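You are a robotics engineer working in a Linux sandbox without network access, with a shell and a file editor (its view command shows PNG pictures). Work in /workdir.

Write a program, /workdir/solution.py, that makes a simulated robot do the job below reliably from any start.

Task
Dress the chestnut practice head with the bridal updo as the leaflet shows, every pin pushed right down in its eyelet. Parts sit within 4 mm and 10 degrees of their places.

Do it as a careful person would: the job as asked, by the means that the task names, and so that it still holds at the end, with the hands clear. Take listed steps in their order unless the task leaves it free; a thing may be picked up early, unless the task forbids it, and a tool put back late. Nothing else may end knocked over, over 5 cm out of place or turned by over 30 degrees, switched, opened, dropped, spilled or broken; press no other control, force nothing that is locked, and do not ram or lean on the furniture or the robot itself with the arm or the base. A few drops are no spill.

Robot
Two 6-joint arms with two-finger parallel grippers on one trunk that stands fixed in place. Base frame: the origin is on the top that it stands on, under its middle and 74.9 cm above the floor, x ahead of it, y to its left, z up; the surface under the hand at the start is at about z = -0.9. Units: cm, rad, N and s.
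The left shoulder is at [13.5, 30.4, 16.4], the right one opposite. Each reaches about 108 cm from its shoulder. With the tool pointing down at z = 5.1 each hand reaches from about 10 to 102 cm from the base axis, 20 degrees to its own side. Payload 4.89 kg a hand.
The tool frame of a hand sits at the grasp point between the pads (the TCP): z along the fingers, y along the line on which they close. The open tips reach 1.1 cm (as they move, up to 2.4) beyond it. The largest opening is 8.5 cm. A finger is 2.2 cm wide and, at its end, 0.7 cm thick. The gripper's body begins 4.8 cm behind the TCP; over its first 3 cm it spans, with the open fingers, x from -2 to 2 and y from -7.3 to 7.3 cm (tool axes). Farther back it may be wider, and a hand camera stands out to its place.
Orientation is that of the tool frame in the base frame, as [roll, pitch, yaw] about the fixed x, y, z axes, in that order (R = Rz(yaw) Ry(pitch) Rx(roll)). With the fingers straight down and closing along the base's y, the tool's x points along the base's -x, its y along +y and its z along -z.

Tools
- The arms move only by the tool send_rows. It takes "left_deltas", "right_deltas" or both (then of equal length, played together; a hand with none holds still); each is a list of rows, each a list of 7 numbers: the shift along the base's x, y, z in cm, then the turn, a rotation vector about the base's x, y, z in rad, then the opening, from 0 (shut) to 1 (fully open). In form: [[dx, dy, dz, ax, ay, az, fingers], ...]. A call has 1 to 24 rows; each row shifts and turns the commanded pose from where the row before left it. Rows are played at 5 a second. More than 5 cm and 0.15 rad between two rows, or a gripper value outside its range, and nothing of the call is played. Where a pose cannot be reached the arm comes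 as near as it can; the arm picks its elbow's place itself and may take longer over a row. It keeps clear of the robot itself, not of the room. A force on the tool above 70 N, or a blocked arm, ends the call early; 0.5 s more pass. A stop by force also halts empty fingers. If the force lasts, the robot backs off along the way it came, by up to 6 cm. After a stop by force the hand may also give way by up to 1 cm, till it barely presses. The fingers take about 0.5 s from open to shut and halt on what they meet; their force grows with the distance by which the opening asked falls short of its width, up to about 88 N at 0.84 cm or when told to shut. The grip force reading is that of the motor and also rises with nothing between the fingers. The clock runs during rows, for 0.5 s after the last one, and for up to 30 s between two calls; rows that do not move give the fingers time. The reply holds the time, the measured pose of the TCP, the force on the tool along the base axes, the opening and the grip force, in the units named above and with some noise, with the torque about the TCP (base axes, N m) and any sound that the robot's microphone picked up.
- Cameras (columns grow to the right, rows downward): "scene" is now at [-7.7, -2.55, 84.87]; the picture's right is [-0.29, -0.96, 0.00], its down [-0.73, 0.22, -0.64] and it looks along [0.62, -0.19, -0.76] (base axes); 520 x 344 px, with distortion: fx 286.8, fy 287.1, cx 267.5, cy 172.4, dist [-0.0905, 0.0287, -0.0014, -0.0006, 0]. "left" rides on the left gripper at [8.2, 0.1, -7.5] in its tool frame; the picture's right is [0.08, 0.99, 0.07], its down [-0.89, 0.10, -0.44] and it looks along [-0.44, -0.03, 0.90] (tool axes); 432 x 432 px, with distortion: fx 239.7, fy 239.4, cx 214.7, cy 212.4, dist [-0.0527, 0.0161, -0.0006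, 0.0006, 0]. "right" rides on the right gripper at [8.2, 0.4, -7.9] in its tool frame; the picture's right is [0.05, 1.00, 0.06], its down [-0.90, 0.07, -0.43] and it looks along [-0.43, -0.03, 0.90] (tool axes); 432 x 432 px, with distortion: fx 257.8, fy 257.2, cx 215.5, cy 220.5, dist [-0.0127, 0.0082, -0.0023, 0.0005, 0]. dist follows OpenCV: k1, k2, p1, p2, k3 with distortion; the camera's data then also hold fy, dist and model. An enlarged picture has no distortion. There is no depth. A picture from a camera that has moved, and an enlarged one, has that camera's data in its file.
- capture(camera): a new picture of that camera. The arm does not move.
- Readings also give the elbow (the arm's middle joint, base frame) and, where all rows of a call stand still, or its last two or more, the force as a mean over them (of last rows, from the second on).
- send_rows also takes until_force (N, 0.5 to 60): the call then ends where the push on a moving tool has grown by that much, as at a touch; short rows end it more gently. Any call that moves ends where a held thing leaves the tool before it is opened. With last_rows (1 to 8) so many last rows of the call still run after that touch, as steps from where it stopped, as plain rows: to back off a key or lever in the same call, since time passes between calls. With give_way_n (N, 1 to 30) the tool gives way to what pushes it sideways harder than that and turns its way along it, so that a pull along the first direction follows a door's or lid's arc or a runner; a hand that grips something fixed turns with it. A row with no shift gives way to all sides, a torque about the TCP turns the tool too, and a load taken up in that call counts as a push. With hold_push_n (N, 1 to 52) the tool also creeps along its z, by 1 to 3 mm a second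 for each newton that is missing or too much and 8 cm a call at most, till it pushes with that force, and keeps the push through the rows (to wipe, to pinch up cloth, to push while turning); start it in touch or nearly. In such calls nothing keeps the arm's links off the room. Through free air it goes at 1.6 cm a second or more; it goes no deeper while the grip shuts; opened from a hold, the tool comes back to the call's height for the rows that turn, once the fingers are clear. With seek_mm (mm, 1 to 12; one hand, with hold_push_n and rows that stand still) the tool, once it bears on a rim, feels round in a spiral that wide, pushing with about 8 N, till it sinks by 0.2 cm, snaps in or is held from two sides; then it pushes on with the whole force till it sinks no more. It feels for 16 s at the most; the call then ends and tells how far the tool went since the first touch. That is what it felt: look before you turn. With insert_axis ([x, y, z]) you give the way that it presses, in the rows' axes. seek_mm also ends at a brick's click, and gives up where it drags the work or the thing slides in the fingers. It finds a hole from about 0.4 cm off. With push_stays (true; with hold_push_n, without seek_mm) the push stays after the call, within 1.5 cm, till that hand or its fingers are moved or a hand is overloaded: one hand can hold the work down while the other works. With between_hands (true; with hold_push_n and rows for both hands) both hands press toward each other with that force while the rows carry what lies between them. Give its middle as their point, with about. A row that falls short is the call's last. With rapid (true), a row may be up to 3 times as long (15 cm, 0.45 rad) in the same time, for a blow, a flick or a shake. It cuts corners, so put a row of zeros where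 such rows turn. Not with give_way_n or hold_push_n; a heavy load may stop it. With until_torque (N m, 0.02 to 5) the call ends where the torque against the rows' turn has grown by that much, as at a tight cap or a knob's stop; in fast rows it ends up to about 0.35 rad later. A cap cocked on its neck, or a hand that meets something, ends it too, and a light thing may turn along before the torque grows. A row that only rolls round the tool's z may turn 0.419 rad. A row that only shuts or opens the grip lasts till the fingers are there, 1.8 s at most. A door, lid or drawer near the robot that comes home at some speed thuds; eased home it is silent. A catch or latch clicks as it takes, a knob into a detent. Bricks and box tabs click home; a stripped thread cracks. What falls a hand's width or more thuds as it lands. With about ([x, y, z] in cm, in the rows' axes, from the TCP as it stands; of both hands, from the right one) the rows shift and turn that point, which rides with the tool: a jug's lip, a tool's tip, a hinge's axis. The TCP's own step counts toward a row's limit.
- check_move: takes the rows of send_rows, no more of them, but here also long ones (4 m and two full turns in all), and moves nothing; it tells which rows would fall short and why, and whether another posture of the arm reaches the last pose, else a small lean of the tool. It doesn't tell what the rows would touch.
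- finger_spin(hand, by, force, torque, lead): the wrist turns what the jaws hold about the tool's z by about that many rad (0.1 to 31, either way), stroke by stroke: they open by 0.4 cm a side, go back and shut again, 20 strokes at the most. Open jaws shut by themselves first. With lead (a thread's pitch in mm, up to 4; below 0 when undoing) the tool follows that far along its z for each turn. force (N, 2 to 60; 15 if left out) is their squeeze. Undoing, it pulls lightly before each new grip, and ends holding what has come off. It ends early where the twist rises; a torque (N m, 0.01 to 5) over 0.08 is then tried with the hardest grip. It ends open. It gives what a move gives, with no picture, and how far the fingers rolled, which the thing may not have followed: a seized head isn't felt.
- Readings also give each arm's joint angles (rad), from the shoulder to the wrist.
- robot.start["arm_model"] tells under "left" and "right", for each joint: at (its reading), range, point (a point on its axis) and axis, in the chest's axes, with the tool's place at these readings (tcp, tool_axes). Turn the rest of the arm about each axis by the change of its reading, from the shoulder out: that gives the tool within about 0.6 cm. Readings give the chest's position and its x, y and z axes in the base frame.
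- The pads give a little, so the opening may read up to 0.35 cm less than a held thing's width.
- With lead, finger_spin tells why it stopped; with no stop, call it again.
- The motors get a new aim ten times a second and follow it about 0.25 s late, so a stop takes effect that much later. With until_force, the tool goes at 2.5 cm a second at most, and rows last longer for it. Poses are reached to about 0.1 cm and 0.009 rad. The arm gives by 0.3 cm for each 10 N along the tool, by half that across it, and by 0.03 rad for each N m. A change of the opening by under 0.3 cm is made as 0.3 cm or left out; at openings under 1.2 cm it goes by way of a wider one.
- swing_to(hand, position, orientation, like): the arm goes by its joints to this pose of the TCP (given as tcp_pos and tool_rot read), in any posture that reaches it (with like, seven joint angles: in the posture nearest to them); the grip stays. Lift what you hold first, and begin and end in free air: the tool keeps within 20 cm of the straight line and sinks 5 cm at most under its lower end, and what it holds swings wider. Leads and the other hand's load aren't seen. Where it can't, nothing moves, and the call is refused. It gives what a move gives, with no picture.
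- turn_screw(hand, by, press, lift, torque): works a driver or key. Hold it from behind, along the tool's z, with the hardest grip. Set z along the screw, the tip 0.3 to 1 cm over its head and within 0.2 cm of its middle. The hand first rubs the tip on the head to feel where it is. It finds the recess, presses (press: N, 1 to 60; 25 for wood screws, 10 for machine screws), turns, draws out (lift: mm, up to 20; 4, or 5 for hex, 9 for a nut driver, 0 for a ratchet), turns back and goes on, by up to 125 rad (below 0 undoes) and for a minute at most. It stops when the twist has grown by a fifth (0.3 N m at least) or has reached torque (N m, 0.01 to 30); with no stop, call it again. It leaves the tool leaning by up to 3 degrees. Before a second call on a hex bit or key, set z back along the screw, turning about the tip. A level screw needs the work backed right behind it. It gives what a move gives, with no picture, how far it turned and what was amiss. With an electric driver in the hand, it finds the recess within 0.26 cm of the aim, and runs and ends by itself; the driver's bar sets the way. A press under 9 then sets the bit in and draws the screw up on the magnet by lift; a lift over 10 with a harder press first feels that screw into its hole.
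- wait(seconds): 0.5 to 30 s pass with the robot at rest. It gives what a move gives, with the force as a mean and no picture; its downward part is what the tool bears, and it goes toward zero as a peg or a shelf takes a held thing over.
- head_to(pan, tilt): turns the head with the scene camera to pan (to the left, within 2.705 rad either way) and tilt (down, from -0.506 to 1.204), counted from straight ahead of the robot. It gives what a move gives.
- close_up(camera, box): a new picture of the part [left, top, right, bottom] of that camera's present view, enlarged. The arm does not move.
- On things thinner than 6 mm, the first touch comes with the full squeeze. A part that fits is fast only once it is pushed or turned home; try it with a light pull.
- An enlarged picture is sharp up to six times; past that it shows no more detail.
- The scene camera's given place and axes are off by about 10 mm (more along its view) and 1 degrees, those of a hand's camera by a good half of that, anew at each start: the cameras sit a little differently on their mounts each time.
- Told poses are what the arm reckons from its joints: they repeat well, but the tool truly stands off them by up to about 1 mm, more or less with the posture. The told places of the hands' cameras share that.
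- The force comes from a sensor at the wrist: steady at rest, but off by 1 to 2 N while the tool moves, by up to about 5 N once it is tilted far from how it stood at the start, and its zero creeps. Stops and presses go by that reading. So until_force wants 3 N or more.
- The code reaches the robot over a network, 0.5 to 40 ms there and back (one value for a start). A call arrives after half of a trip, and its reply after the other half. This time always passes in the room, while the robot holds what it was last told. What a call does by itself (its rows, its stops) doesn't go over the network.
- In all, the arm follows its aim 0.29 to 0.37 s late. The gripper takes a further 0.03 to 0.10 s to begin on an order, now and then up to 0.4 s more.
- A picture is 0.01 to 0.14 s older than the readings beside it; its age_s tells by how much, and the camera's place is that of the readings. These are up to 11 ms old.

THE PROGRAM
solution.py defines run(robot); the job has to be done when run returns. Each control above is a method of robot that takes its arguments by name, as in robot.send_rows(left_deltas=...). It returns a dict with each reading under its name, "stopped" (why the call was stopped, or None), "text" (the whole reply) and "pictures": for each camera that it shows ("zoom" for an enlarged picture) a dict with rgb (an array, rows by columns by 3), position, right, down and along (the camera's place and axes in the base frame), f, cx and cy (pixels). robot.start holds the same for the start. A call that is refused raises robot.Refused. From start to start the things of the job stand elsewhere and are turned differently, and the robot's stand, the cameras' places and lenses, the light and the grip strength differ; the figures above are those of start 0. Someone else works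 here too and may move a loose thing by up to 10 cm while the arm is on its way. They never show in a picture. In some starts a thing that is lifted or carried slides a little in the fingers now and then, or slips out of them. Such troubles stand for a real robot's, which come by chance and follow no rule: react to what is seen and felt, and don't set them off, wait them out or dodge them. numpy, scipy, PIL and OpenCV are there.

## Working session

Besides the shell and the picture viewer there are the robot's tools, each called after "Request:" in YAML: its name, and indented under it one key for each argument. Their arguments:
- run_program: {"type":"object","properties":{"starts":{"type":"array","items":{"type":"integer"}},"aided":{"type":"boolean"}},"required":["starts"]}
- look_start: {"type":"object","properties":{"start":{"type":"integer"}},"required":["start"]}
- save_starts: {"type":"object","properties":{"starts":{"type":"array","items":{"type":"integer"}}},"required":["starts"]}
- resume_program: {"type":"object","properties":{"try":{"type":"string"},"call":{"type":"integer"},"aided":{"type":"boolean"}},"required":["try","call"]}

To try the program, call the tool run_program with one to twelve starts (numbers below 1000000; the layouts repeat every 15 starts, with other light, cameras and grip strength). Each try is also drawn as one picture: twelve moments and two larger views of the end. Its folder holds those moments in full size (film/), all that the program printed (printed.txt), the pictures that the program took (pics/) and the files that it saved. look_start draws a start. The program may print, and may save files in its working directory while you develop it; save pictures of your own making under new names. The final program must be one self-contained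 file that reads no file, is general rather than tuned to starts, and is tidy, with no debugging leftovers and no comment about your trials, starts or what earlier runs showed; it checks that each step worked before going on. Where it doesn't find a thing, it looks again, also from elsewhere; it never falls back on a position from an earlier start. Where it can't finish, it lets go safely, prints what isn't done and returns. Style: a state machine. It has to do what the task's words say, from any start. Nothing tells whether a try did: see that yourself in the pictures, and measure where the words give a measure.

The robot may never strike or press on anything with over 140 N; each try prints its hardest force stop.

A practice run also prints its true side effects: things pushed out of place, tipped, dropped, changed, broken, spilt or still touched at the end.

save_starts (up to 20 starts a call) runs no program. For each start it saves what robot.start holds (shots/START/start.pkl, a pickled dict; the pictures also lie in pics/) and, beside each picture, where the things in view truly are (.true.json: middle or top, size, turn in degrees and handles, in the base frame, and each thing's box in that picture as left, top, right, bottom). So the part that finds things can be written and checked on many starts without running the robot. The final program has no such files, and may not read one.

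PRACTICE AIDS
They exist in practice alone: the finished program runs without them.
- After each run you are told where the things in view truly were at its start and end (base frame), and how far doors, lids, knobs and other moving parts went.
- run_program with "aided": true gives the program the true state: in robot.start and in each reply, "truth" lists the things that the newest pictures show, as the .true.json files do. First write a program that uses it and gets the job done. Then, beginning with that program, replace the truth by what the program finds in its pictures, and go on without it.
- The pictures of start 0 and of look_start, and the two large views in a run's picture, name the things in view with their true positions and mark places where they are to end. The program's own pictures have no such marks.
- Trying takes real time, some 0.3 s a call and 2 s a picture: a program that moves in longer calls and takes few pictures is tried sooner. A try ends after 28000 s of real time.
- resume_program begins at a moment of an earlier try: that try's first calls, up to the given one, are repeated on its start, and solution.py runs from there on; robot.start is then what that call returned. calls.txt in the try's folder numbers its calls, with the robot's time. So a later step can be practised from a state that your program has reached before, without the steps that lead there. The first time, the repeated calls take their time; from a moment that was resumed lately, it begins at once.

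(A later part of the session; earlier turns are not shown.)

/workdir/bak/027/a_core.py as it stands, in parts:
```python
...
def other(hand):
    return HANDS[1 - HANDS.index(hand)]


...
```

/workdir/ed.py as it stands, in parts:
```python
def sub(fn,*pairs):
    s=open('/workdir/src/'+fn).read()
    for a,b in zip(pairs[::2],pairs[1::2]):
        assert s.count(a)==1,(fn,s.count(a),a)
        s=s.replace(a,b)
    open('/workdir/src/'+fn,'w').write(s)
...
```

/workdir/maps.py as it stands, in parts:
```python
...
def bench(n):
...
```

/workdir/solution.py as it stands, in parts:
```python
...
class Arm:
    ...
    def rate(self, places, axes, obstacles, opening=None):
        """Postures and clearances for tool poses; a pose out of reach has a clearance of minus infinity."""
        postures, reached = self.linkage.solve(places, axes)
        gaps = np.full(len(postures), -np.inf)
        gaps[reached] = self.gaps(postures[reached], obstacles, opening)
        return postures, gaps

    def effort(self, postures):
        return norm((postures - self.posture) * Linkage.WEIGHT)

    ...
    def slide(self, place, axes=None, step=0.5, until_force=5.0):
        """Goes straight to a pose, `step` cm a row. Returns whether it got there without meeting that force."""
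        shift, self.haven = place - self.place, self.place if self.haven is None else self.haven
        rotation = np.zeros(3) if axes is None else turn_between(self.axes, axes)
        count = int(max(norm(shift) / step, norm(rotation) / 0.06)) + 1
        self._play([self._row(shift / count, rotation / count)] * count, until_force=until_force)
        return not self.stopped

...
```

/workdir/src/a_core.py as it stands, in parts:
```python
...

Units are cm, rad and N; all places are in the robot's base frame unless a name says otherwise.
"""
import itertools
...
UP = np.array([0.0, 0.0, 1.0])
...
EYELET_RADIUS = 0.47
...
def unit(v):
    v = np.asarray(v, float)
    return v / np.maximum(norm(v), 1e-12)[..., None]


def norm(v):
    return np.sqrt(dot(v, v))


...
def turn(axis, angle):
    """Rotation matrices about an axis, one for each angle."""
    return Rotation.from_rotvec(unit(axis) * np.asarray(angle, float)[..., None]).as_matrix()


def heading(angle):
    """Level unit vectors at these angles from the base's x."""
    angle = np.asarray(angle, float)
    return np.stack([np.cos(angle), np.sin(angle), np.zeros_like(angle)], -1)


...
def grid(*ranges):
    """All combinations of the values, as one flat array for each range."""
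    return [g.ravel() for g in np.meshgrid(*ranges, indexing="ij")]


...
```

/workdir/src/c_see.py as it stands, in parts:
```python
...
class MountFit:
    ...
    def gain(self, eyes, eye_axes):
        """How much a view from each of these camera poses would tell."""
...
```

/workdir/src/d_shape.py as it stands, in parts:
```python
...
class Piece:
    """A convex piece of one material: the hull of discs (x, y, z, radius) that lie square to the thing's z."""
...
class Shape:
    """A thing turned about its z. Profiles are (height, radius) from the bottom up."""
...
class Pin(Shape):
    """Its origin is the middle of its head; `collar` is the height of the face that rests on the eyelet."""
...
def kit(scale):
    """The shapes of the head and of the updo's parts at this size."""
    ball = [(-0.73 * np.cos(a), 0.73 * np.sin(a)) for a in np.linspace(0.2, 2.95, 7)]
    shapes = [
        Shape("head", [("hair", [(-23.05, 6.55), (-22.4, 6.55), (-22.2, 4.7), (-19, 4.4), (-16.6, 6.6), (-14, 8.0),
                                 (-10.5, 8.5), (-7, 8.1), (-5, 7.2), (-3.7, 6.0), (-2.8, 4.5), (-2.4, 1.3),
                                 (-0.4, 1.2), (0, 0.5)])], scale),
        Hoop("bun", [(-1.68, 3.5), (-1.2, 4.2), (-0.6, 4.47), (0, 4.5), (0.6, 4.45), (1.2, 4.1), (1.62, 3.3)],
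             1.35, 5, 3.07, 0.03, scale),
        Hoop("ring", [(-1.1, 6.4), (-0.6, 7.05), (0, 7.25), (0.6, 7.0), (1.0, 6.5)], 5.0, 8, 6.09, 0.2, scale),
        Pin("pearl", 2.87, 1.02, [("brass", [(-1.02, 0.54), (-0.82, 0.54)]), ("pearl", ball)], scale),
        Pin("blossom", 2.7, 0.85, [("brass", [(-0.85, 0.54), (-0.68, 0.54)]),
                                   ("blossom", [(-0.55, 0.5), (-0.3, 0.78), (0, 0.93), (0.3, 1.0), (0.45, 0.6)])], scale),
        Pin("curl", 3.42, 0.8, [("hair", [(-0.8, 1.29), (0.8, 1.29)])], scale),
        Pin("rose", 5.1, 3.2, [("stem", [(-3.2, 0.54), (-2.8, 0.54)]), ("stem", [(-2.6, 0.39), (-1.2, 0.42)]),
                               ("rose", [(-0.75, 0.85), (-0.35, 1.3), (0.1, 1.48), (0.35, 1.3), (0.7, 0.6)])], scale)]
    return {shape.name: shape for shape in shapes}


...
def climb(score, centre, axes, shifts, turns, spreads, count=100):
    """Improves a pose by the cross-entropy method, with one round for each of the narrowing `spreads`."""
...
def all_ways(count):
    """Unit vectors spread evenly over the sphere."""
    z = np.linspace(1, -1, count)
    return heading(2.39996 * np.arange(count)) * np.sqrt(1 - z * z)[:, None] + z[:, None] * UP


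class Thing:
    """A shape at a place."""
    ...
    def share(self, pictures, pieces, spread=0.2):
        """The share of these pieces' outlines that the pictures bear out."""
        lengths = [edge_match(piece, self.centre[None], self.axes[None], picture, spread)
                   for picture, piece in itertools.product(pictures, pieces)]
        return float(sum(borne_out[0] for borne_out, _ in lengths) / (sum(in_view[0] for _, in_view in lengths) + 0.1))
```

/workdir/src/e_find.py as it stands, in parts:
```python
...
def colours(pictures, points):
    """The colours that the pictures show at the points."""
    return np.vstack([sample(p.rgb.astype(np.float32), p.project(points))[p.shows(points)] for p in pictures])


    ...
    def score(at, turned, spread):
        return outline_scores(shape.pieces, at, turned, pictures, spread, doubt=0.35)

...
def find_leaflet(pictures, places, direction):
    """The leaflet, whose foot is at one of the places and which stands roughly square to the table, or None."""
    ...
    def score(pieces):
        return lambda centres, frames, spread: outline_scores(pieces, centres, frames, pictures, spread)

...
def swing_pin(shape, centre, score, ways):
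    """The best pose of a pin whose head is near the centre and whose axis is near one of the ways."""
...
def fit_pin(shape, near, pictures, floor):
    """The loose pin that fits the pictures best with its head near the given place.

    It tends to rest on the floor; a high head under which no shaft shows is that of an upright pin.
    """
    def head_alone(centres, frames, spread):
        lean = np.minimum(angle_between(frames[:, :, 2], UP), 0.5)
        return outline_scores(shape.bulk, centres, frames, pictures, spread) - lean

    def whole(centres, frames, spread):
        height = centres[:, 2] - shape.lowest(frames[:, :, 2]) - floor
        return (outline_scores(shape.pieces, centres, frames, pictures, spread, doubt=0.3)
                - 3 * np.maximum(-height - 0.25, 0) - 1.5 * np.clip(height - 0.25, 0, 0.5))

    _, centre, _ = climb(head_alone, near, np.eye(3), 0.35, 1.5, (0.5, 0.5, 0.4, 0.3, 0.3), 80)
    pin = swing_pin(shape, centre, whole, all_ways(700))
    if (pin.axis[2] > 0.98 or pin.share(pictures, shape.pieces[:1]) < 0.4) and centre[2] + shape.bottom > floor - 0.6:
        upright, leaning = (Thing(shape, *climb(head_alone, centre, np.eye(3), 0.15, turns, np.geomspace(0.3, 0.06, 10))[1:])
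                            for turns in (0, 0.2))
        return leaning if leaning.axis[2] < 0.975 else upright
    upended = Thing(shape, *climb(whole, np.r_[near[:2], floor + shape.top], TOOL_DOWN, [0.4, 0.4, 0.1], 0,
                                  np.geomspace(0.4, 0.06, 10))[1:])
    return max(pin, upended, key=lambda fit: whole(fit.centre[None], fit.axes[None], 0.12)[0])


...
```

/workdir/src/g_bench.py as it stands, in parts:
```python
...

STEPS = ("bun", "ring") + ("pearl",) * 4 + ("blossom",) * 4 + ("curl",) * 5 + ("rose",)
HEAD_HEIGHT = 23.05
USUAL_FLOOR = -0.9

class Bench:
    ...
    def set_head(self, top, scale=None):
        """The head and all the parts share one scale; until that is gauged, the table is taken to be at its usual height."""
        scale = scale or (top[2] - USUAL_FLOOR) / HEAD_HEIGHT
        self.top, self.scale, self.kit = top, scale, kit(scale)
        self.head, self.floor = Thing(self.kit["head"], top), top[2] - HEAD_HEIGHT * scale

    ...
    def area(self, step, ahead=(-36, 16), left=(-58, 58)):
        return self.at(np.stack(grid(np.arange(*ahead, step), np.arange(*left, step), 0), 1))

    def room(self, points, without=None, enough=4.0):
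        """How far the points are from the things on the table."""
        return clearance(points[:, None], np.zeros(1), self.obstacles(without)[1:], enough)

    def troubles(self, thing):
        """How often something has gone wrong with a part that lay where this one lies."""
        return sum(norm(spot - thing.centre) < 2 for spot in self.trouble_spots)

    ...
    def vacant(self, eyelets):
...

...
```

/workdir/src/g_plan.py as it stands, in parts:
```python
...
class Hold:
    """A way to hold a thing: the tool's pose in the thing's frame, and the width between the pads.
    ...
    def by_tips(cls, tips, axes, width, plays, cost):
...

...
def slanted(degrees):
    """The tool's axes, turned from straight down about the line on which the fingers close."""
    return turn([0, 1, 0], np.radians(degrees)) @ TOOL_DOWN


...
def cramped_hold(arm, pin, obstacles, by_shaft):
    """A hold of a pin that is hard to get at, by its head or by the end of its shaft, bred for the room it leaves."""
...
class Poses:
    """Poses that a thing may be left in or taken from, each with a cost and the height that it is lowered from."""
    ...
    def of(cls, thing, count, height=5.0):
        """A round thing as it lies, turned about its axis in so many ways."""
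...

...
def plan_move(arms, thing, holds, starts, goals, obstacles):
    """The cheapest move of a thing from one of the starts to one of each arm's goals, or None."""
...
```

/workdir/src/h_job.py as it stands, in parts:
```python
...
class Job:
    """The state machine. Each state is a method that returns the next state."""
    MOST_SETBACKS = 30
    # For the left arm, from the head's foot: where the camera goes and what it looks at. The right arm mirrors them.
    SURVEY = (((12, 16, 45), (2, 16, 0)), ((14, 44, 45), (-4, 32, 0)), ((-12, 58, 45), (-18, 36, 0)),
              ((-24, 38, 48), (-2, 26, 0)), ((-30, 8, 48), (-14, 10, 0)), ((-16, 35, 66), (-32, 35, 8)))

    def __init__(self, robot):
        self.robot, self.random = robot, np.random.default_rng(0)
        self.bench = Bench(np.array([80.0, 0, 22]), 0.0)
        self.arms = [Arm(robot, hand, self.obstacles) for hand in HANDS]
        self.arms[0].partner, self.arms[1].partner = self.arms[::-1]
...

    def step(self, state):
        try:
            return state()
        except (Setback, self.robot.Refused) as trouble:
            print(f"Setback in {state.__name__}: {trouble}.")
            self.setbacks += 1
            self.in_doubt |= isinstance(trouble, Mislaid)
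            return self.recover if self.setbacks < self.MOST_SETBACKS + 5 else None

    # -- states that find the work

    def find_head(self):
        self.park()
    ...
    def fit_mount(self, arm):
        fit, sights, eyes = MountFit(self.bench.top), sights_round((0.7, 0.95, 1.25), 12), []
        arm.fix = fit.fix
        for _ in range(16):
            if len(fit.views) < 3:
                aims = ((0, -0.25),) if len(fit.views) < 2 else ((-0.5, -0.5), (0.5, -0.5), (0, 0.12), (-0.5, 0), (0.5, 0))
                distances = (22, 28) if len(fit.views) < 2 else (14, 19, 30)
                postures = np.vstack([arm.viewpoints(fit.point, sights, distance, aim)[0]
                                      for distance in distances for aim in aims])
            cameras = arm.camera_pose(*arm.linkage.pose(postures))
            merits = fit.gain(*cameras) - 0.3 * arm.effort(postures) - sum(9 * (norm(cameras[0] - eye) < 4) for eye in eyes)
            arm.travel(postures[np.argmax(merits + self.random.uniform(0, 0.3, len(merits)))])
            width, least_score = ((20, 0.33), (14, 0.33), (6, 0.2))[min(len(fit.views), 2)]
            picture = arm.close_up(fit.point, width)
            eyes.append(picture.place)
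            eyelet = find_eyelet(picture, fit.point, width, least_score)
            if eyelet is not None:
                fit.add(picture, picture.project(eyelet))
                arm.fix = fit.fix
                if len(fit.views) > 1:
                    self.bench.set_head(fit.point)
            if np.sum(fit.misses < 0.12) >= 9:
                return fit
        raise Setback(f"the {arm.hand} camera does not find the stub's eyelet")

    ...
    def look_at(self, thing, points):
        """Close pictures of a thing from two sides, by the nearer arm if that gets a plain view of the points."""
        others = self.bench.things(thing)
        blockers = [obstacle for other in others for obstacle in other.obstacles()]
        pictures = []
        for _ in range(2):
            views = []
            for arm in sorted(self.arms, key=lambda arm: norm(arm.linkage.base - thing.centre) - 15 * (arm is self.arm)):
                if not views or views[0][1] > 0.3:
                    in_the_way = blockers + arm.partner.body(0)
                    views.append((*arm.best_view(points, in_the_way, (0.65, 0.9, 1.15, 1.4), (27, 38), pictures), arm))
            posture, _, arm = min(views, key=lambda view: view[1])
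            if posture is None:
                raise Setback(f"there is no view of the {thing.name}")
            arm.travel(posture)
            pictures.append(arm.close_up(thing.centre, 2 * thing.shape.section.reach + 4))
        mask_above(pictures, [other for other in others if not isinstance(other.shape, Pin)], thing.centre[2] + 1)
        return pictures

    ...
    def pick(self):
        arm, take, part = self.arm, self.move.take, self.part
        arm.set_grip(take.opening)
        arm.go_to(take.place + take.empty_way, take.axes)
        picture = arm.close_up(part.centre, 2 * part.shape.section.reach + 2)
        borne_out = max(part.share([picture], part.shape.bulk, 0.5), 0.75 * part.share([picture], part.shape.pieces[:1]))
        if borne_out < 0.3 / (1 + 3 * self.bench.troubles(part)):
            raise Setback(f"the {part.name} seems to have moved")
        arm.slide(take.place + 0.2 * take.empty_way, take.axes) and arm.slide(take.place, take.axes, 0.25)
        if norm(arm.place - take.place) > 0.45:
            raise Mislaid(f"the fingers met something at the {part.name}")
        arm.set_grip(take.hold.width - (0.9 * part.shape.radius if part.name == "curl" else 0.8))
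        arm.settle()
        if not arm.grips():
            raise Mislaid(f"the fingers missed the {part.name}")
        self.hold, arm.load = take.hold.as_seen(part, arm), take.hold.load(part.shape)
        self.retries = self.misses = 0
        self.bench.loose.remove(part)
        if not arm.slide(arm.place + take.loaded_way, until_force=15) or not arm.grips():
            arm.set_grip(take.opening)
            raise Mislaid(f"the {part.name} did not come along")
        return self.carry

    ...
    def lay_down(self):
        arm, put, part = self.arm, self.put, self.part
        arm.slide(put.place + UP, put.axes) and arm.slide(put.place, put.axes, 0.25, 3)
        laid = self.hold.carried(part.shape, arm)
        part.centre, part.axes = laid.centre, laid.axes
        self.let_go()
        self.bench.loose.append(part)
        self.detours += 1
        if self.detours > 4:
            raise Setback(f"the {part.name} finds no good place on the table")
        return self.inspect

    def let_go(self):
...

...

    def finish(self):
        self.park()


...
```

```bash
cd /workdir && cat src/g_plan.py
```

```text
# ---------------------------------------------------------------- planning how to take and leave a thing

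class Hold:
    """A way to hold a thing: the tool's pose in the thing's frame, and the width between the pads.

    `plays` are the amounts by which the fingers may be opened beyond that width, the roomiest first.
    """

    def __init__(self, place, axes, width, plays, cost=0.0):
        self.place, self.axes, self.width, self.plays, self.cost = place, axes, width, plays, cost

    @classmethod
    def by_tips(cls, tips, axes, width, plays, cost):
        return cls(tips - tip_reach(width) * axes[:, 2], axes, width, plays, cost)

    def carried(self, shape, arm):
        """Where the thing is while this arm holds it so."""
        axes = arm.axes @ self.axes.T
        return Thing(shape, arm.place - axes @ self.place, axes)

    def as_seen(self, thing, arm):
        """This hold, corrected by where the held thing was seen."""
        axes = thing.axes if isinstance(thing.shape, Hoop) else swung(arm.axes @ self.axes.T, thing.axis)
        return Hold((arm.place - thing.centre) @ axes, axes.T @ arm.axes, max(self.width, arm.opening), self.plays)

    def load(self, shape):
        """Balls (tool frame) that cover the held thing."""
        return np.c_[(shape.balls[:, :3] - self.place) @ self.axes, shape.balls[:, 3]]


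def slanted(degrees):
    """The tool's axes, turned from straight down about the line on which the fingers close."""
    return turn([0, 1, 0], np.radians(degrees)) @ TOOL_DOWN


def head_holds(pin):
    """Holds by the two sides of a pin's head, at any slant, and with the head nearer to the pads' edges if need be."""
    holds = []
    for slant, aside, (depth, shy, cost) in itertools.product(
            range(-170, 181, 10), (0, -0.6, 0.6), ((0.7, 0, 0), (0.35, 0, 0.5), (0.3, 0.55, 2.0))):
        tips = slanted(slant) @ [aside, 0, depth] + shy * pin.top * np.sign(90 - abs(slant)) * UP
        holds.append(Hold.by_tips(tips, slanted(slant), 2 * pin.radius, (1.2, 0.6),
                                  cost + abs(aside) + min(abs(slant) / 50, 1.8) ** 2))
    return holds


def cramped_hold(arm, pin, obstacles, by_shaft):
    """A hold of a pin that is hard to get at, by its head or by the end of its shaft, bred for the room it leaves."""
    shape, frame = pin.shape, frame_along(pin.axis)
    if by_shaft:
        height, width, most_skew, most_aside, plays = shape.bottom + 0.6, 0.27 * shape.scale, 0.2, 0.7, (1.6, 1.0)
    else:
        height, width, most_skew, most_aside, plays = 0, 2 * shape.radius, 0.5 if pin.name == "curl" else 0.3, 0.8, (1.3, 0.9)

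    def tools(genes):
        axes = Rotation.from_euler("ZXY", genes[:, :3] * [3.5, most_skew, 3.5]).as_matrix() @ TOOL_DOWN
        return (height * UP + most_aside * genes[:, 3:4] * axes[..., 0]
                + (0.6 + 0.3 * genes[:, 4:] - tip_reach(width)) * axes[..., 2]), axes

    def merit(genes):
        places, axes = tools(genes)
        # Shutting on the shaft, the pads must not nip the head: that would shoot the pin away.
        pads = (places[:, 2:] + axes[:, 2] @ finger_corners(width, 1, 0)[:16].T).max(1)
        nips = by_shaft & (pads > shape.collar - 0.25)
        places, axes = pin.centre + places @ frame.T, frame @ axes
        gaps = [arm.rate(places + 3 * way, axes, obstacles, width + plays[-1])[1] for way in (0, *ways_out(axes))]
        return np.where(nips, -np.inf, np.minimum(gaps[0], 0.6) + np.minimum(np.maximum(*gaps[1:]), 0.25)
                        + 0.04 * (genes[:, 4] - genes[:, 1] ** 2 - genes[:, 3] ** 2))

    genes = arm.random.uniform(-1, 1, (6000, 5))
    for spread in np.geomspace(0.04, 0.004, 6):
        best = genes[np.argsort(-merit(genes))[:20]]
        brood = np.repeat(best, 20, 0) + spread * arm.random.normal(size=(400, 5)) * [1, 8, 1, 12, 12]
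        genes = np.vstack([best, np.clip(brood, -1, 1)])
    (place,), (axes,) = tools(best[:1])
    return Hold(place, axes, width, plays, 4 * by_shaft if np.isfinite(merit(best[:1])) else np.inf)


def face_holds(pin):
    """Holds by the top and the underside of a pin's head, just clear of the shaft, for a head with no room at its sides."""
    tool, middle = np.roll(np.eye(3), 1, 0), (pin.top + pin.collar) / 2
    return [Hold.by_tips(np.array([-0.28, aside, middle]), tool @ turn(UP, flip), pin.top - pin.collar, (1.2, 0.7), 1 + abs(aside))
            for aside in np.linspace(-0.9, 0.9, 7) for flip in (0, np.pi)]


def corner_holds(bun):
    """Holds by the bun's wall with only a corner of one finger in the hole; a whole finger would wedge there."""
    holds = []
    for slant, flip in itertools.product((45, -45, 37, -37), (0, np.pi)):
        corner = np.array([0, 2.8 * bun.scale, bun.top - 1.2])
        holds.append(Hold.by_tips(corner + slanted(slant) @ [np.sign(slant) * FINGER_HALF_WIDTH, 0, 0],
                                  slanted(slant) @ turn(UP, flip), 3.35 * bun.scale, (1.0,), (45 - abs(slant)) / 4))
    return holds


def wall_holds(ring):
    """Holds by the ring's wall, leaning so that the outer finger all but meets the table and the inner one stays high."""
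    width, play, holds = 2.55 * ring.scale, 0.8, []
    for slant, flip in itertools.product((0, -10, 10), (0, np.pi)):
        tool = turn([1, 0, 0], -0.47) @ slanted(slant) @ turn(UP, flip)
        height = ring.bottom + 0.13 - min((finger_corners(width + play, side, 0) @ tool[2]).min() for side in (-1, 1))
        place = (np.array([0, 5.85 * ring.scale, 0]) - tip_reach(width) * tool[:, 2]) * [1, 1, 0] + height * UP
        holds.append(Hold(place, tool, width, (play,), abs(slant) / 3))
    return holds


def holds_for(shape):
    return {"bun": corner_holds, "ring": wall_holds}.get(shape.name, head_holds)(shape)


def pressing_holds():
    """Ways to set the shut fingertips on a spot."""
    return [Hold.by_tips(slanted(slant) @ [np.sign(slant), 0, 0], slanted(slant), 0, (0,), abs(slant) / 25)
            for slant in (0, -20, 20, -32, 32, -45, 45)]


def edge_holds(easel):
    """Ways to set the open fingers astride the top edge of the leaflet's board, near its middle."""
    board, holds = turn([0, 1, 0], Easel.LEAN), []
    for along, slant, flip in itertools.product(np.linspace(-0.3, 0.3, 13), range(-45, 46, 15), (0, np.pi)):
        tips = easel.width * (Easel.TOP + [0, along, 0]) - 1.8 * board[:, 2]
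        holds.append(Hold.by_tips(tips, board @ turn(UP, np.pi / 2) @ slanted(slant) @ turn(UP, flip),
                                  3.5, (0,), 20 * abs(along) + abs(slant) / 40))
    return holds


class Poses:
    """Poses that a thing may be left in or taken from, each with a cost and the height that it is lowered from."""

    def __init__(self, centres, frames, costs, heights):
        self.frames = frames
        self.centres = np.broadcast_to(centres, (len(frames), 3))
        self.costs, self.heights = np.broadcast_to(costs, len(frames)), np.broadcast_to(heights, len(frames))

    @classmethod
    def of(cls, thing, count, height=5.0):
        """A round thing as it lies, turned about its axis in so many ways."""
        return cls(thing.centre, frame_along(thing.axis) @ turn(UP, np.arange(count) * 2 * np.pi / count), 0, height)

    @classmethod
    def into(cls, seats, depth, hover, axes=np.eye(3), spin_cost=0.0):
        """In or partly in one of the seats: far enough for the part to find the rest of the way when let go."""
        shape = seats[0].shape
        if isinstance(shape, Hoop):
            spins = bearing(seats[0].axes[:, 0]) - bearing(axes[:, 0]) + np.arange(0, 6.28, shape.pitch)
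            shorts = np.arange(0.15, 0.65 * depth, 0.2)
        else:
            spins, shorts = np.arange(20) * np.pi / 10, np.linspace(0.1, depth - 0.95, 4)
        seat, spin, short = grid(np.arange(len(seats)), wrap(spins), shorts)
        frames = turn(UP, spin) @ axes
        centres = np.array([seat.centre for seat in seats])[seat] + short[:, None] * UP + shape.bottom * (UP - frames[:, :, 2])
        return cls(centres, frames, 3 * (short / depth) + spin_cost * np.abs(spin), depth - short + hover)

    def tools(self, holds):
        """The tool's places and axes for every hold (first index) and pose."""
        places, axes = np.array([hold.place for hold in holds]), np.array([hold.axes for hold in holds])
        return self.centres + np.einsum("pij,hj->hpi", self.frames, places), self.frames @ axes[:, None]


class Stance:
    """Where the tool takes or leaves a thing, and its straight ways from there with and without the thing."""

    def __init__(self, hold, place, axes, opening, centre, cost, empty_way, loaded_way):
        self.hold, self.place, self.axes, self.opening, self.centre = hold, place, axes, opening, centre
        self.cost, self.empty_way, self.loaded_way = cost, empty_way, loaded_way


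def awkwardness(arm, places, axes, obstacles, opening):
    """A cost for each tool pose that grows near obstacles and the joints' ends; infinite where it won't do."""
    costs = np.full(places.shape[:-1], np.inf)
    downward = axes[..., 2, 2] < -0.15
    postures, gaps = arm.rate(places[downward], axes[downward], obstacles, opening)
    slack = np.minimum((postures - Linkage.LOW) * [1, 1, 0.55, 1, 1, 1], Linkage.HIGH - postures)
    costs[downward] = np.where(gaps > 0.1, 3 * np.sum(ramp(slack, 0.35, 0) ** 2, -1) + 2 * ramp(gaps, 0.5, 0.1) ** 2
                               + 0.1 * arm.effort(postures), np.inf)
    return costs


def hold_costs(arm, holds, poses, obstacles, plays):
    """The cost of each play, hold and pose."""
    places, axes = poses.tools(holds)
    return np.array([awkwardness(arm, places, axes, obstacles, holds[0].width + play) + 1.5 * tighter + poses.costs
                     for tighter, play in enumerate(plays)])


def ways_out(axes):
    """The ways on which open fingers may leave a thing: as nearly up as can be, and back along themselves."""
    return unit(UP - axes[..., 2:, 1] * axes[..., 1]), -axes[..., 2]


def free_way(arm, place, axes, ways, obstacles, opening, load=None):
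    """The first of the straight ways from a tool pose on which neither arm nor load comes too near anything."""
    for way in ways:
        places = place + np.array([0, 0.1, 0.25, 0.45, 0.7, 1.0])[:, None] * way
        postures, gaps = arm.rate(places[1:], np.tile(axes, (5, 1, 1)), obstacles, opening)
        if gaps.min() < 0.08 or np.ptp(postures, axis=0).max() > 1:
            continue
        if load is not None:
            gaps = clearance(places[:, None] + load[:, :3] @ axes.T, load[:, 3], obstacles[1:])
            if gaps.min() < min(gaps[0], 0.2) - 0.15:
                continue
        return way
    return None


def best_stance(arm, hold, shape, poses, obstacles, taking=False):
    """The cheapest stance for this hold among the poses, or None."""
    plays = hold.plays if taking else hold.plays[-1:]
    costs = hold_costs(arm, [hold], poses, obstacles, plays)[:, 0]
    (places,), (tools,) = poses.tools([hold])
    for play, pose in zip(*np.unravel_index(np.argsort(costs, axis=None)[:min(12, np.isfinite(costs).sum())], costs.shape)):
        place, axes, opening, height = places[pose], tools[pose], hold.width + plays[play], poses.heights[pose]
        rise, back = ways_out(axes)
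        empty_way = free_way(arm, place, axes, max(height, 3) * np.array([rise, back]), obstacles, opening)
        if empty_way is None:
            continue
        stuck_in = isinstance(shape, Pin) and poses.frames[pose][2, 2] > 0.97
        lifts = [UP, unit(UP + back), back] if taking and not stuck_in else [UP]
        loaded_way = free_way(arm, place, axes, height * np.array(lifts), obstacles, hold.width,
                              hold.load(shape) if len(lifts) > 1 else None)
        if loaded_way is not None:
            return Stance(hold, place, axes, opening, poses.centres[pose], costs[play, pose], empty_way, loaded_way)
    return None


class Move:
    """How one arm takes a thing and where it leaves it."""

    def __init__(self, arm, take, put):
        self.arm, self.take, self.put = arm, take, put
        self.cost = take.hold.cost + take.cost + put.cost


def plan_move(arms, thing, holds, starts, goals, obstacles):
    """The cheapest move of a thing from one of the starts to one of each arm's goals, or None."""
    options = []
    for arm in arms:
        costs = hold_costs(arm, holds, starts, obstacles, holds[0].plays).min((0, 2))
        options += [(cost + hold.cost, arm, hold) for cost, hold in zip(costs, holds) if np.isfinite(cost + hold.cost)]
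    best, ends = None, {}
    for cost, arm, hold in sorted(options, key=lambda option: option[0]):
        if best and cost > best.cost - 0.6:
            break
        if arm not in ends:
            ends[arm] = goals(arm)
        put = best_stance(arm, hold, thing.shape, ends[arm], obstacles)
        if put and (not best or cost + put.cost < best.cost):
            take = best_stance(arm, hold, thing.shape, starts, obstacles, taking=True)
            if take and (not best or Move(arm, take, put).cost < best.cost):
                best = Move(arm, take, put)
    return best


def plan_rescue(arms, pin, goals, bench):
    """A move for a pin that none of the usual holds can take, or None."""
    for give in (0, 0.35):
        obstacles = bench.obstacles(pin, give)
        moves = [plan_move([arm], pin, [cramped_hold(arm, pin, obstacles, by_shaft)], Poses.of(pin, 1, 3.0), goals, obstacles)
                 for arm in arms for by_shaft in (False, True) * 2]
        moves.append(plan_move(arms, pin, face_holds(pin.shape), Poses.of(pin, 72, 3.0), goals, obstacles))
        if any(moves):
            return min(filter(None, moves), key=lambda move: move.cost + arms[0].random.uniform(0, 6 * bench.troubles(pin)))
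    return None


def plan_room(arms, part, bench):
    """A small move of the leaflet that lets the nearer arm reach the part better, or None."""
    leaflet, reacher = bench.fittings[0], min(arms, key=lambda arm: norm(arm.linkage.base - part.centre))
    postures, reached = reacher.linkage.solve(part.centre, frames_along(sights_round((1.15, 1.4), 8)))
    balls = reacher.linkage.balls(np.vstack([reacher.parked, postures[reached]]))

    def merit(moved):
        gaps = clearance(*balls, moved.obstacles())
        return gaps.mean() + min(gaps[0], 2.0)

    choices = [Thing(leaflet.shape, leaflet.centre + 3.8 * heading(way), turn(UP, spin) @ leaflet.axes)
               for way in np.arange(8) * np.pi / 4 for spin in (0, -0.17, 0.17)]
    goal = max([leaflet] + [moved for moved in choices if bench.room(moved.surface(), leaflet).min() > 1], key=merit)
    if goal is leaflet:
        return None
    moves = []
    for arm, hold in itertools.product(arms, edge_holds(leaflet.shape)):
        obstacles = bench.obstacles(leaflet) + arm.partner.body(4.0)
        stances = [best_stance(arm, hold, leaflet.shape, Poses(pose.centre, pose.axes[None], 0, 1.0),
                               obstacles + pose.obstacles()) for pose in (leaflet, goal)]
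        moves += [Move(arm, *stances)] if all(stances) else []
    return min(moves, key=lambda move: move.cost, default=None)


def resting_poses(arm, thing, bench):
    """Poses on free parts of the table from which this arm can take the thing well."""
    shape, spots = thing.shape, bench.area(3, (-27, 1), (-39, 40))
    room = np.minimum(bench.room(spots + UP, thing, 10), bench.room(spots + 11 * UP, thing, 10)) - shape.radius
    spots, room = spots[room > 2.0], room[room > 2.0]
    spot, yaw = grid(np.arange(len(spots)), np.arange(12) * np.pi / 6)
    if isinstance(shape, Hoop):
        lying, holds = turn(UP, yaw), holds_for(shape)[:2]
        attitudes, extras, drops = np.eye(3)[None], np.zeros(1), (0.15,)
    else:
        lying = turn(UP, yaw) @ turn([0, 1, 0], np.pi / 2)
        holds = [Hold.by_tips(np.zeros(3), slanted(-45) @ turn(UP, flip), 2 * shape.radius, (1.2,), 0) for flip in (0, np.pi)]
        as_it_is = angle_between(thing.axis, UP) - np.pi / 2
        attitudes = np.vstack([turn([0, 1, 0], [0, -0.25, 0.17, as_it_is]) @ turn(UP, flip) for flip in (0, np.pi)])
        extras, drops = np.tile([0, 0.5, 1, 7 * abs(as_it_is)], 2), (0.15, 0.45, 0.75)
    handy = Poses(spots[spot] + 1.5 * UP, lying, 0, 0)
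    costs = (hold_costs(arm, holds, handy, bench.obstacles(thing), (1.2,)).min((0, 1))
             + (0.03 * norm(spots - thing.centre) + 4 * ramp(room, 7, 2))[spot])
    ranks = np.minimum(costs, 8).reshape(-1, 12).mean(1)
    chosen = []
    for index in np.argsort(ranks):
        if len(chosen) < 4 and all(norm(spots[index] - spots[k]) > 8 for k in chosen):
            chosen.append(index)
    pose, attitude, drop = grid(np.flatnonzero(np.isin(spot, chosen) & np.isfinite(costs)), np.arange(len(attitudes)), drops)
    frames = lying[pose] @ attitudes[attitude]
    centres = spots[spot[pose]] + (shape.lowest(frames[:, :, 2]) + drop)[:, None] * UP
    return Poses(centres, frames, costs[pose] + 2 * drop + extras[attitude], 4.0)
```

```bash
cd /workdir && for n in 120 124 130; do echo $n $(cat src/[a-h]_*.py | awk -v n=$n 'length>n' | wc -l); done; awk 'length>120{print FILENAME":"FNR": "$0}' src/[a-h]_*.py | cut -c5-; which black flake8 pyflakes ruff pylint 2>/dev/null
```

```text
120 36
124 15
130 3
a_core.py:284:         balls = [(elbow - d * upper, 5.2) for d in np.linspace(6, 30, 10)] + [(elbow + d * upper, 8.3) for d in (-0.5, 2.5)]
c_see.py:38:     # For a whole pearl and for its lit side: the log brightness, from the picture's median, where it begins and is sure.
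d_shape.py:42:         self.pieces = [Piece(material, np.c_[np.zeros((len(profile), 2)), profile], 20) for material, profile in profiles]
d_shape.py:79:         self.pieces += [Piece("brass", [(*(eyelet - drop * UP), EYELET_RADIUS * scale) for drop in (0, proud)], 12, 0.14)
d_shape.py:125:                                    ("blossom", [(-0.55, 0.5), (-0.3, 0.78), (0, 0.93), (0.3, 1.0), (0.45, 0.6)])], scale),
e_find.py:41:     value, *pose = climb(score, centres[best], frames[best], [spreads[0], spreads[0], 0], [0, 0, min(0.12, 0.06 * spreads[0] ** 2)], spreads, 64)
e_find.py:80:         if holder.share(views, holder.shape.pieces, 0.4) > 0.5 and all(norm(holder.centre - h.centre) > 6 for h in holders):
e_find.py:95:     return Thing(shape, *climb(score(shape.pieces), centre, axes, 0.15, [0, 0, 0.03], np.geomspace(0.25, 0.08, 7), 64)[1:])
e_find.py:115:     return Thing(thing.shape, *climb(score, thing.centre, thing.axes, shifts, turns, np.geomspace(0.4, 0.06, 12), 120)[1:])
e_find.py:148:         upright, leaning = (Thing(shape, *climb(head_alone, centre, np.eye(3), 0.15, turns, np.geomspace(0.3, 0.06, 10))[1:])
e_find.py:171:     points = pin.centre + np.outer(along, pin.axis) + np.outer(aside, unit(np.cross(pin.axis, pin.centre - picture.place)))
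e_find.py:205:     for material, rise, worth in (("gleam", 0, 1), ("brass", 0.6, 0.7)) if shape.name == "pearl" else ((shape.material, 0, 1),):
g_bench.py:22:         """The head and all the parts share one scale; until that is gauged, the table is taken to be at its usual height."""
g_bench.py:72:         leaflet = self.fittings[0] if self.fittings else find_leaflet(pictures, self.area(2, (-44, -20), (-46, -16)), self.direction)
g_bench.py:100:             if sum(merit > 1.2 for merit, _ in found) < count and all(norm((near - pin.centre)[:2]) > 1.4 for _, pin in found):
g_bench.py:107:         self.loose += [pin for k, pin in enumerate(pins) if all(norm(pin.centre - p.centre) > 1.3 for p in pins[:k])][:count]
g_bench.py:141:         return [Thing(shape, eyelet - shape.collar * UP) for eyelet in eyelets[self.vacant(eyelets)]], shape.collar - shape.bottom
g_bench.py:144:         """The level shift that brings a pin's eyelet, and the bun or ring with it, to its proper place, if that pays."""
g_plan.py:55:         height, width, most_skew, most_aside, plays = 0, 2 * shape.radius, 0.5 if pin.name == "curl" else 0.3, 0.8, (1.3, 0.9)
g_plan.py:82:     """Holds by the top and the underside of a pin's head, just clear of the shaft, for a head with no room at its sides."""
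g_plan.py:84:     return [Hold.by_tips(np.array([-0.28, aside, middle]), tool @ turn(UP, flip), pin.top - pin.collar, (1.2, 0.7), 1 + abs(aside))
g_plan.py:99:     """Holds by the ring's wall, leaning so that the outer finger all but meets the table and the inner one stays high."""
g_plan.py:153:         centres = np.array([seat.centre for seat in seats])[seat] + short[:, None] * UP + shape.bottom * (UP - frames[:, :, 2])
g_plan.py:213:     for play, pose in zip(*np.unravel_index(np.argsort(costs, axis=None)[:min(12, np.isfinite(costs).sum())], costs.shape)):
g_plan.py:260:         moves = [plan_move([arm], pin, [cramped_hold(arm, pin, obstacles, by_shaft)], Poses.of(pin, 1, 3.0), goals, obstacles)
g_plan.py:264:             return min(filter(None, moves), key=lambda move: move.cost + arms[0].random.uniform(0, 6 * bench.troubles(pin)))
g_plan.py:303:         holds = [Hold.by_tips(np.zeros(3), slanted(-45) @ turn(UP, flip), 2 * shape.radius, (1.2,), 0) for flip in (0, np.pi)]
g_plan.py:315:     pose, attitude, drop = grid(np.flatnonzero(np.isin(spot, chosen) & np.isfinite(costs)), np.arange(len(attitudes)), drops)
h_job.py:68:             hair[arm] = colours([view for view, _ in fit.views], fit.point - 2.7 * UP + heading(angles) * radii[:, None])
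h_job.py:79:                 aims = ((0, -0.25),) if len(fit.views) < 2 else ((-0.5, -0.5), (0.5, -0.5), (0, 0.12), (-0.5, 0), (0.5, 0))
h_job.py:84:             merits = fit.gain(*cameras) - 0.3 * arm.effort(postures) - sum(9 * (norm(cameras[0] - eye) < 4) for eye in eyes)
h_job.py:148:             for arm in sorted(self.arms, key=lambda arm: norm(arm.linkage.base - thing.centre) - 15 * (arm is self.arm)):
h_job.py:240:         borne_out = max(part.share([picture], part.shape.bulk, 0.5), 0.75 * part.share([picture], part.shape.pieces[:1]))
h_job.py:328:             points = np.vstack([eyelet + 0.3 * UP, expected.centre + np.c_[[shape.bottom, shape.bottom + 1.2]] * expected.axis])
h_job.py:373:         """Lowers the part past its seat's rim, whose slope pushes a near miss toward the hole. Returns whether it is in."""
h_job.py:437:         """Brings the shut fingertips of the handier arm over a spot on a worn thing. Returns their stance at the spot."""
```

```bash
cd /workdir && python - <<'E'
from ed import *
sub('a_core.py','''        balls = [(elbow - d * upper, 5.2) for d in np.linspace(6, 30, 10)] + [(elbow + d * upper, 8.3) for d in (-0.5, 2.5)]
''','''        balls = [(elbow - d * upper, 5.2) for d in np.linspace(6, 30, 10)]
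        balls += [(elbow + d * upper, 8.3) for d in (-0.5, 2.5)]
''',
'''Units are cm, rad and N; all places are in the robot's base frame unless a name says otherwise.
''','''The hand cameras are calibrated on the head's stub and survey the table. Each part, in the leaflet's order, is then
inspected, picked, measured in the fingers over its seat, lowered by feel and checked; a pin is pressed home as well.
A part that lies badly is first laid somewhere better. The state machine is the class Job, at the end of the file.

Units are cm, rad and N; all places are in the robot's base frame unless a name says otherwise.
''')
sub('c_see.py',"    # For a whole pearl and for its lit side: the log brightness, from the picture's median, where it begins and is sure.",
"    # For a pearl and for its lit side: the log brightness, from the picture's median, where it begins and is sure.")
sub('d_shape.py','''        self.pieces = [Piece(material, np.c_[np.zeros((len(profile), 2)), profile], 20) for material, profile in profiles]
''','''        self.pieces = [Piece(material, np.pad(profile, ((0, 0), (2, 0))), 20) for material, profile in profiles]
''','''        self.pieces += [Piece("brass", [(*(eyelet - drop * UP), EYELET_RADIUS * scale) for drop in (0, proud)], 12, 0.14)
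                        for eyelet in self.eyelets]
''','''        for eyelet in self.eyelets:
            rim = [(*(eyelet - drop * UP), EYELET_RADIUS * scale) for drop in (0, proud)]
            self.pieces.append(Piece("brass", rim, 12, 0.14))
''','''        Pin("blossom", 2.7, 0.85, [("brass", [(-0.85, 0.54), (-0.68, 0.54)]),
                                   ("blossom", [(-0.55, 0.5), (-0.3, 0.78), (0, 0.93), (0.3, 1.0), (0.45, 0.6)])], scale),
''','''        Pin("blossom", 2.7, 0.85, [("brass", [(-0.85, 0.54), (-0.68, 0.54)]), ("blossom", cup)], scale),
''','''    shapes = [
        Shape("head"''','''    cup = [(-0.55, 0.5), (-0.3, 0.78), (0, 0.93), (0.3, 1.0), (0.45, 0.6)]
    shapes = [
        Shape("head"''')
sub('e_find.py','''    value, *pose = climb(score, centres[best], frames[best], [spreads[0], spreads[0], 0], [0, 0, min(0.12, 0.06 * spreads[0] ** 2)], spreads, 64)
''','''    shifts, turns = [spreads[0], spreads[0], 0], [0, 0, min(0.12, 0.06 * spreads[0] ** 2)]
    value, *pose = climb(score, centres[best], frames[best], shifts, turns, spreads, 64)
''','''        if holder.share(views, holder.shape.pieces, 0.4) > 0.5 and all(norm(holder.centre - h.centre) > 6 for h in holders):
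''','''        is_new = all(norm(holder.centre - other.centre) > 6 for other in holders)
        if is_new and holder.share(views, holder.shape.pieces, 0.4) > 0.5:
''','''    return Thing(shape, *climb(score(shape.pieces), centre, axes, 0.15, [0, 0, 0.03], np.geomspace(0.25, 0.08, 7), 64)[1:])
''','''    _, *pose = climb(score(shape.pieces), centre, axes, 0.15, [0, 0, 0.03], np.geomspace(0.25, 0.08, 7), 64)
    return Thing(shape, *pose)
''','''    return Thing(thing.shape, *climb(score, thing.centre, thing.axes, shifts, turns, np.geomspace(0.4, 0.06, 12), 120)[1:])
''','''    _, *pose = climb(score, thing.centre, thing.axes, shifts, turns, np.geomspace(0.4, 0.06, 12), 120)
    return Thing(thing.shape, *pose)
''','''    pin = swing_pin(shape, centre, whole, all_ways(700))
''','''    pin, spreads = swing_pin(shape, centre, whole, all_ways(700)), np.geomspace(0.3, 0.06, 10)
''','''np.eye(3), 0.15, turns, np.geomspace(0.3, 0.06, 10))[1:])''','''np.eye(3), 0.15, turns, spreads)[1:])''',
'''    points = pin.centre + np.outer(along, pin.axis) + np.outer(aside, unit(np.cross(pin.axis, pin.centre - picture.place)))
''','''    sideways = unit(np.cross(pin.axis, pin.centre - picture.place))
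    points = pin.centre + np.outer(along, pin.axis) + np.outer(aside, sideways)
''','''    for material, rise, worth in (("gleam", 0, 1), ("brass", 0.6, 0.7)) if shape.name == "pearl" else ((shape.material, 0, 1),):
''','''    signs = (("gleam", 0, 1), ("brass", 0.6, 0.7)) if shape.name == "pearl" else ((shape.material, 0, 1),)
    for material, rise, worth in signs:
''')
sub('g_bench.py','''"""The head and all the parts share one scale; until that is gauged, the table is taken to be at its usual height."""''',
'''"""The head and the parts share one scale; until that is gauged, it follows from the table's stated height."""''',
'USUAL_FLOOR = -0.9','STATED_FLOOR = -0.9','top[2] - USUAL_FLOOR','top[2] - STATED_FLOOR',
'''        leaflet = self.fittings[0] if self.fittings else find_leaflet(pictures, self.area(2, (-44, -20), (-46, -16)), self.direction)
''','''        near_right = self.area(2, (-44, -20), (-46, -16))
        leaflet = self.fittings[0] if self.fittings else find_leaflet(pictures, near_right, self.direction)
''','''            if sum(merit > 1.2 for merit, _ in found) < count and all(norm((near - pin.centre)[:2]) > 1.4 for _, pin in found):
''','''            sure = sum(merit > 1.2 for merit, _ in found)
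            if sure < count and all(norm((near - pin.centre)[:2]) > 1.4 for _, pin in found):
''','''        self.loose += [pin for k, pin in enumerate(pins) if all(norm(pin.centre - p.centre) > 1.3 for p in pins[:k])][:count]
''','''        distinct = [pin for k, pin in enumerate(pins) if all(norm(pin.centre - p.centre) > 1.3 for p in pins[:k])]
        self.loose += distinct[:count]
''','''        return [Thing(shape, eyelet - shape.collar * UP) for eyelet in eyelets[self.vacant(eyelets)]], shape.collar - shape.bottom
''','''        seats = [Thing(shape, eyelet - shape.collar * UP) for eyelet in eyelets[self.vacant(eyelets)]]
        return seats, shape.collar - shape.bottom
''','''"""The level shift that brings a pin's eyelet, and the bun or ring with it, to its proper place, if that pays."""''',
'''"""The level shift that brings a pin's eyelet, and the bun or ring with it, into place, if that pays."""''',
'''STEPS = (''','''# The leaflet's steps. Pearls and blossoms take turns round the ring, the curls go into the bun, the rose into the stub.
STEPS = (''')
sub('g_plan.py','''        height, width, most_skew, most_aside, plays = 0, 2 * shape.radius, 0.5 if pin.name == "curl" else 0.3, 0.8, (1.3, 0.9)
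''','''        height, width, most_aside, plays = 0, 2 * shape.radius, 0.8, (1.3, 0.9)
        most_skew = 0.5 if pin.name == "curl" else 0.3
''','''"""Holds by the top and the underside of a pin's head, just clear of the shaft, for a head with no room at its sides."""''',
'''"""Holds by the top and underside of a pin's head, just clear of the shaft, where its sides have no room."""''',
'''    tool, middle = np.roll(np.eye(3), 1, 0), (pin.top + pin.collar) / 2
    return [Hold.by_tips(np.array([-0.28, aside, middle]), tool @ turn(UP, flip), pin.top - pin.collar, (1.2, 0.7), 1 + abs(aside))
''','''    tool, height, width = np.roll(np.eye(3), 1, 0), (pin.top + pin.collar) / 2, pin.top - pin.collar
    return [Hold.by_tips(np.array([-0.28, aside, height]), tool @ turn(UP, flip), width, (1.2, 0.7), 1 + abs(aside))
''','''"""Holds by the ring's wall, leaning so that the outer finger all but meets the table and the inner one stays high."""''',
'''"""Holds by the ring's wall, with the outer finger all but on the table and the inner one high."""''',
'''        centres = np.array([seat.centre for seat in seats])[seat] + short[:, None] * UP + shape.bottom * (UP - frames[:, :, 2])
''','''        upright = np.array([each.centre for each in seats])[seat] + short[:, None] * UP
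        centres = upright + shape.bottom * (UP - frames[:, :, 2])
''','''    for play, pose in zip(*np.unravel_index(np.argsort(costs, axis=None)[:min(12, np.isfinite(costs).sum())], costs.shape)):
''','''    cheapest = np.argsort(costs, axis=None)[:min(12, np.isfinite(costs).sum())]
    for play, pose in zip(*np.unravel_index(cheapest, costs.shape)):
''','''    for give in (0, 0.35):
        obstacles = bench.obstacles(pin, give)
        moves = [plan_move([arm], pin, [cramped_hold(arm, pin, obstacles, by_shaft)], Poses.of(pin, 1, 3.0), goals, obstacles)
''','''    start, chance = Poses.of(pin, 1, 3.0), 6 * bench.troubles(pin)
    for give in (0, 0.35):
        obstacles = bench.obstacles(pin, give)
        moves = [plan_move([arm], pin, [cramped_hold(arm, pin, obstacles, by_shaft)], start, goals, obstacles)
''','arms[0].random.uniform(0, 6 * bench.troubles(pin)))','arms[0].random.uniform(0, chance))',
'''        holds = [Hold.by_tips(np.zeros(3), slanted(-45) @ turn(UP, flip), 2 * shape.radius, (1.2,), 0) for flip in (0, np.pi)]
''','''        holds = [Hold.by_tips(np.zeros(3), slanted(-45) @ turn(UP, flip), 2 * shape.radius, (1.2,), 0)
                 for flip in (0, np.pi)]
''','''    pose, attitude, drop = grid(np.flatnonzero(np.isin(spot, chosen) & np.isfinite(costs)), np.arange(len(attitudes)), drops)
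''','''    usable = np.flatnonzero(np.isin(spot, chosen) & np.isfinite(costs))
    pose, attitude, drop = grid(usable, np.arange(len(attitudes)), drops)
''')
sub('h_job.py','''            hair[arm] = colours([view for view, _ in fit.views], fit.point - 2.7 * UP + heading(angles) * radii[:, None])
''','''            crown = fit.point - 2.7 * UP + heading(angles) * radii[:, None]
            hair[arm] = colours([view for view, _ in fit.views], crown)
''','''            if len(fit.views) < 3:
                aims = ((0, -0.25),) if len(fit.views) < 2 else ((-0.5, -0.5), (0.5, -0.5), (0, 0.12), (-0.5, 0), (0.5, 0))
                distances = (22, 28) if len(fit.views) < 2 else (14, 19, 30)
''','''            if len(fit.views) < 3:
                distances, aims = self.FIRST_VIEWS if len(fit.views) < 2 else self.LATER_VIEWS
''','''            merits = fit.gain(*cameras) - 0.3 * arm.effort(postures) - sum(9 * (norm(cameras[0] - eye) < 4) for eye in eyes)
''','''            visits = sum(norm(cameras[0] - eye) < 4 for eye in eyes)
            merits = fit.gain(*cameras) - 0.3 * arm.effort(postures) - 9 * visits
''','''    # For the left arm, from the head's foot''','''    # Distances from the stub, and places in the picture (tangents), at which a hand camera is calibrated.
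    FIRST_VIEWS = (22, 28), ((0, -0.25),)
    LATER_VIEWS = (14, 19, 30), ((-0.5, -0.5), (0.5, -0.5), (0, 0.12), (-0.5, 0), (0.5, 0))
    # For the left arm, from the head's foot''',
'''            views = []
            for arm in sorted(self.arms, key=lambda arm: norm(arm.linkage.base - thing.centre) - 15 * (arm is self.arm)):
''','''            views = []
            for arm in arms:
''','''        pictures = []
        for _ in range(2):
''','''        arms = sorted(self.arms, key=lambda arm: norm(arm.linkage.base - thing.centre) - 15 * (arm is self.arm))
        pictures = []
        for _ in range(2):
''','''        borne_out = max(part.share([picture], part.shape.bulk, 0.5), 0.75 * part.share([picture], part.shape.pieces[:1]))
        if borne_out < 0.3 / (1 + 3 * self.bench.troubles(part)):
''','''        bulk, shaft = part.share([picture], part.shape.bulk, 0.5), part.share([picture], part.shape.pieces[:1])
        if max(bulk, 0.75 * shaft) < 0.3 / (1 + 3 * self.bench.troubles(part)):
''','''            points = np.vstack([eyelet + 0.3 * UP, expected.centre + np.c_[[shape.bottom, shape.bottom + 1.2]] * expected.axis])
            width, elevations = 8, (0.3, 0.45, 0.6, 0.8)
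''','''            shaft = expected.centre + np.outer([shape.bottom, shape.bottom + 1.2], expected.axis)
            points, width, elevations = np.vstack([eyelet + 0.3 * UP, shaft]), 8, (0.3, 0.45, 0.6, 0.8)
''','''"""Lowers the part past its seat's rim, whose slope pushes a near miss toward the hole. Returns whether it is in."""''',
'''"""Lowers the part past its seat's rim, which pushes a near miss toward the hole. Returns whether it is in."""''',
'''"""Brings the shut fingertips of the handier arm over a spot on a worn thing. Returns their stance at the spot."""''',
'''"""Brings the shut fingertips of the handier arm over a spot on a worn thing. Returns their stance there."""''',
'''        arm.slide(take.place + 0.2 * take.empty_way, take.axes) and arm.slide(take.place, take.axes, 0.25)
''','''        if arm.slide(take.place + 0.2 * take.empty_way, take.axes):
            arm.slide(take.place, take.axes, 0.25)
''','''        arm.slide(put.place + UP, put.axes) and arm.slide(put.place, put.axes, 0.25, 3)
''','''        if arm.slide(put.place + UP, put.axes):
            arm.slide(put.place, put.axes, 0.25, 3)
''','''    def step(self, state):
        try:
            return state()
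        except (Setback, self.robot.Refused) as trouble:
            print(f"Setback in {state.__name__}: {trouble}.")
            self.setbacks += 1
            self.in_doubt |= isinstance(trouble, Mislaid)
            return self.recover if self.setbacks < self.MOST_SETBACKS + 5 else None
''','''    def step(self, state):
        """Runs one state. A refused call, or a search with nothing to choose from (ValueError), is a setback too."""
        try:
            return state()
        except (Setback, self.robot.Refused, ValueError) as trouble:
            print(f"Setback in {state.__name__}: {trouble}.")
            self.setbacks += 1
            self.in_doubt |= isinstance(trouble, Mislaid)
            if self.setbacks < self.MOST_SETBACKS + 5:
                return self.recover
            return None if state == self.give_up else self.give_up
''','''    def finish(self):
''','''    def give_up(self):
        """Lowers what the hand still holds until it meets something, and lets it go."""
        arm = self.arm
        if self.hold:
            places = arm.place - np.outer(np.arange(0, 90, 0.5), UP)
            _, gaps = arm.rate(places[1:], np.tile(arm.axes, (len(places) - 1, 1, 1)), self.obstacles(), arm.opening)
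            arm.slide(places[np.argmax(gaps < 0.1)], until_force=3)
            self.let_go()

    def finish(self):
''')
import glob,re
for k,fn in enumerate(sorted(glob.glob('src/[a-h]_*.py'))):
    s=open(fn).read().strip('\n')+'\n'
    open(fn,'w').write(('\n\n' if k else '')+s)
E
./build.sh; awk 'length>120{print FILENAME":"FNR": "$0}' solution.py; python - <<'E'
import ast,re,collections
s=open('/workdir/solution.py').read(); t=ast.parse(s)
names=[n.name for n in ast.walk(t) if isinstance(n,(ast.FunctionDef,ast.ClassDef))]
for n in set(names):
    if len(re.findall(r'\b'+n+r'\b',s))<=names.count(n) and not n.startswith('__'): print('unused',n)
for n in t.body:
    if isinstance(n,ast.Assign):
        for x in ast.walk(n.targets[0]):
            if isinstance(x,ast.Name) and len(re.findall(r'\b'+x.id+r'\b',s))<2: print('unused const',x.id)
for f in ast.walk(t):
    if isinstance(f,ast.FunctionDef):
        st={x.id for x in ast.walk(f) if isinstance(x,ast.Name) and isinstance(x.ctx,ast.Store)}|{a.arg for a in f.args.args}
        ld={x.id for x in ast.walk(f) if isinstance(x,ast.Name) and isinstance(x.ctx,ast.Load)}
        if st-ld-{'_','self'}: print(f.name,st-ld-{'_','self'})
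st={x.attr for x in ast.walk(t) if isinstance(x,ast.Attribute) and isinstance(x.ctx,ast.Store)}
ld={x.attr for x in ast.walk(t) if isinstance(x,ast.Attribute) and isinstance(x.ctx,ast.Load)}
print(st-ld, len(s.splitlines()), '\n\n\n\n' in s)
E
```

```text
set() 2336 False
```

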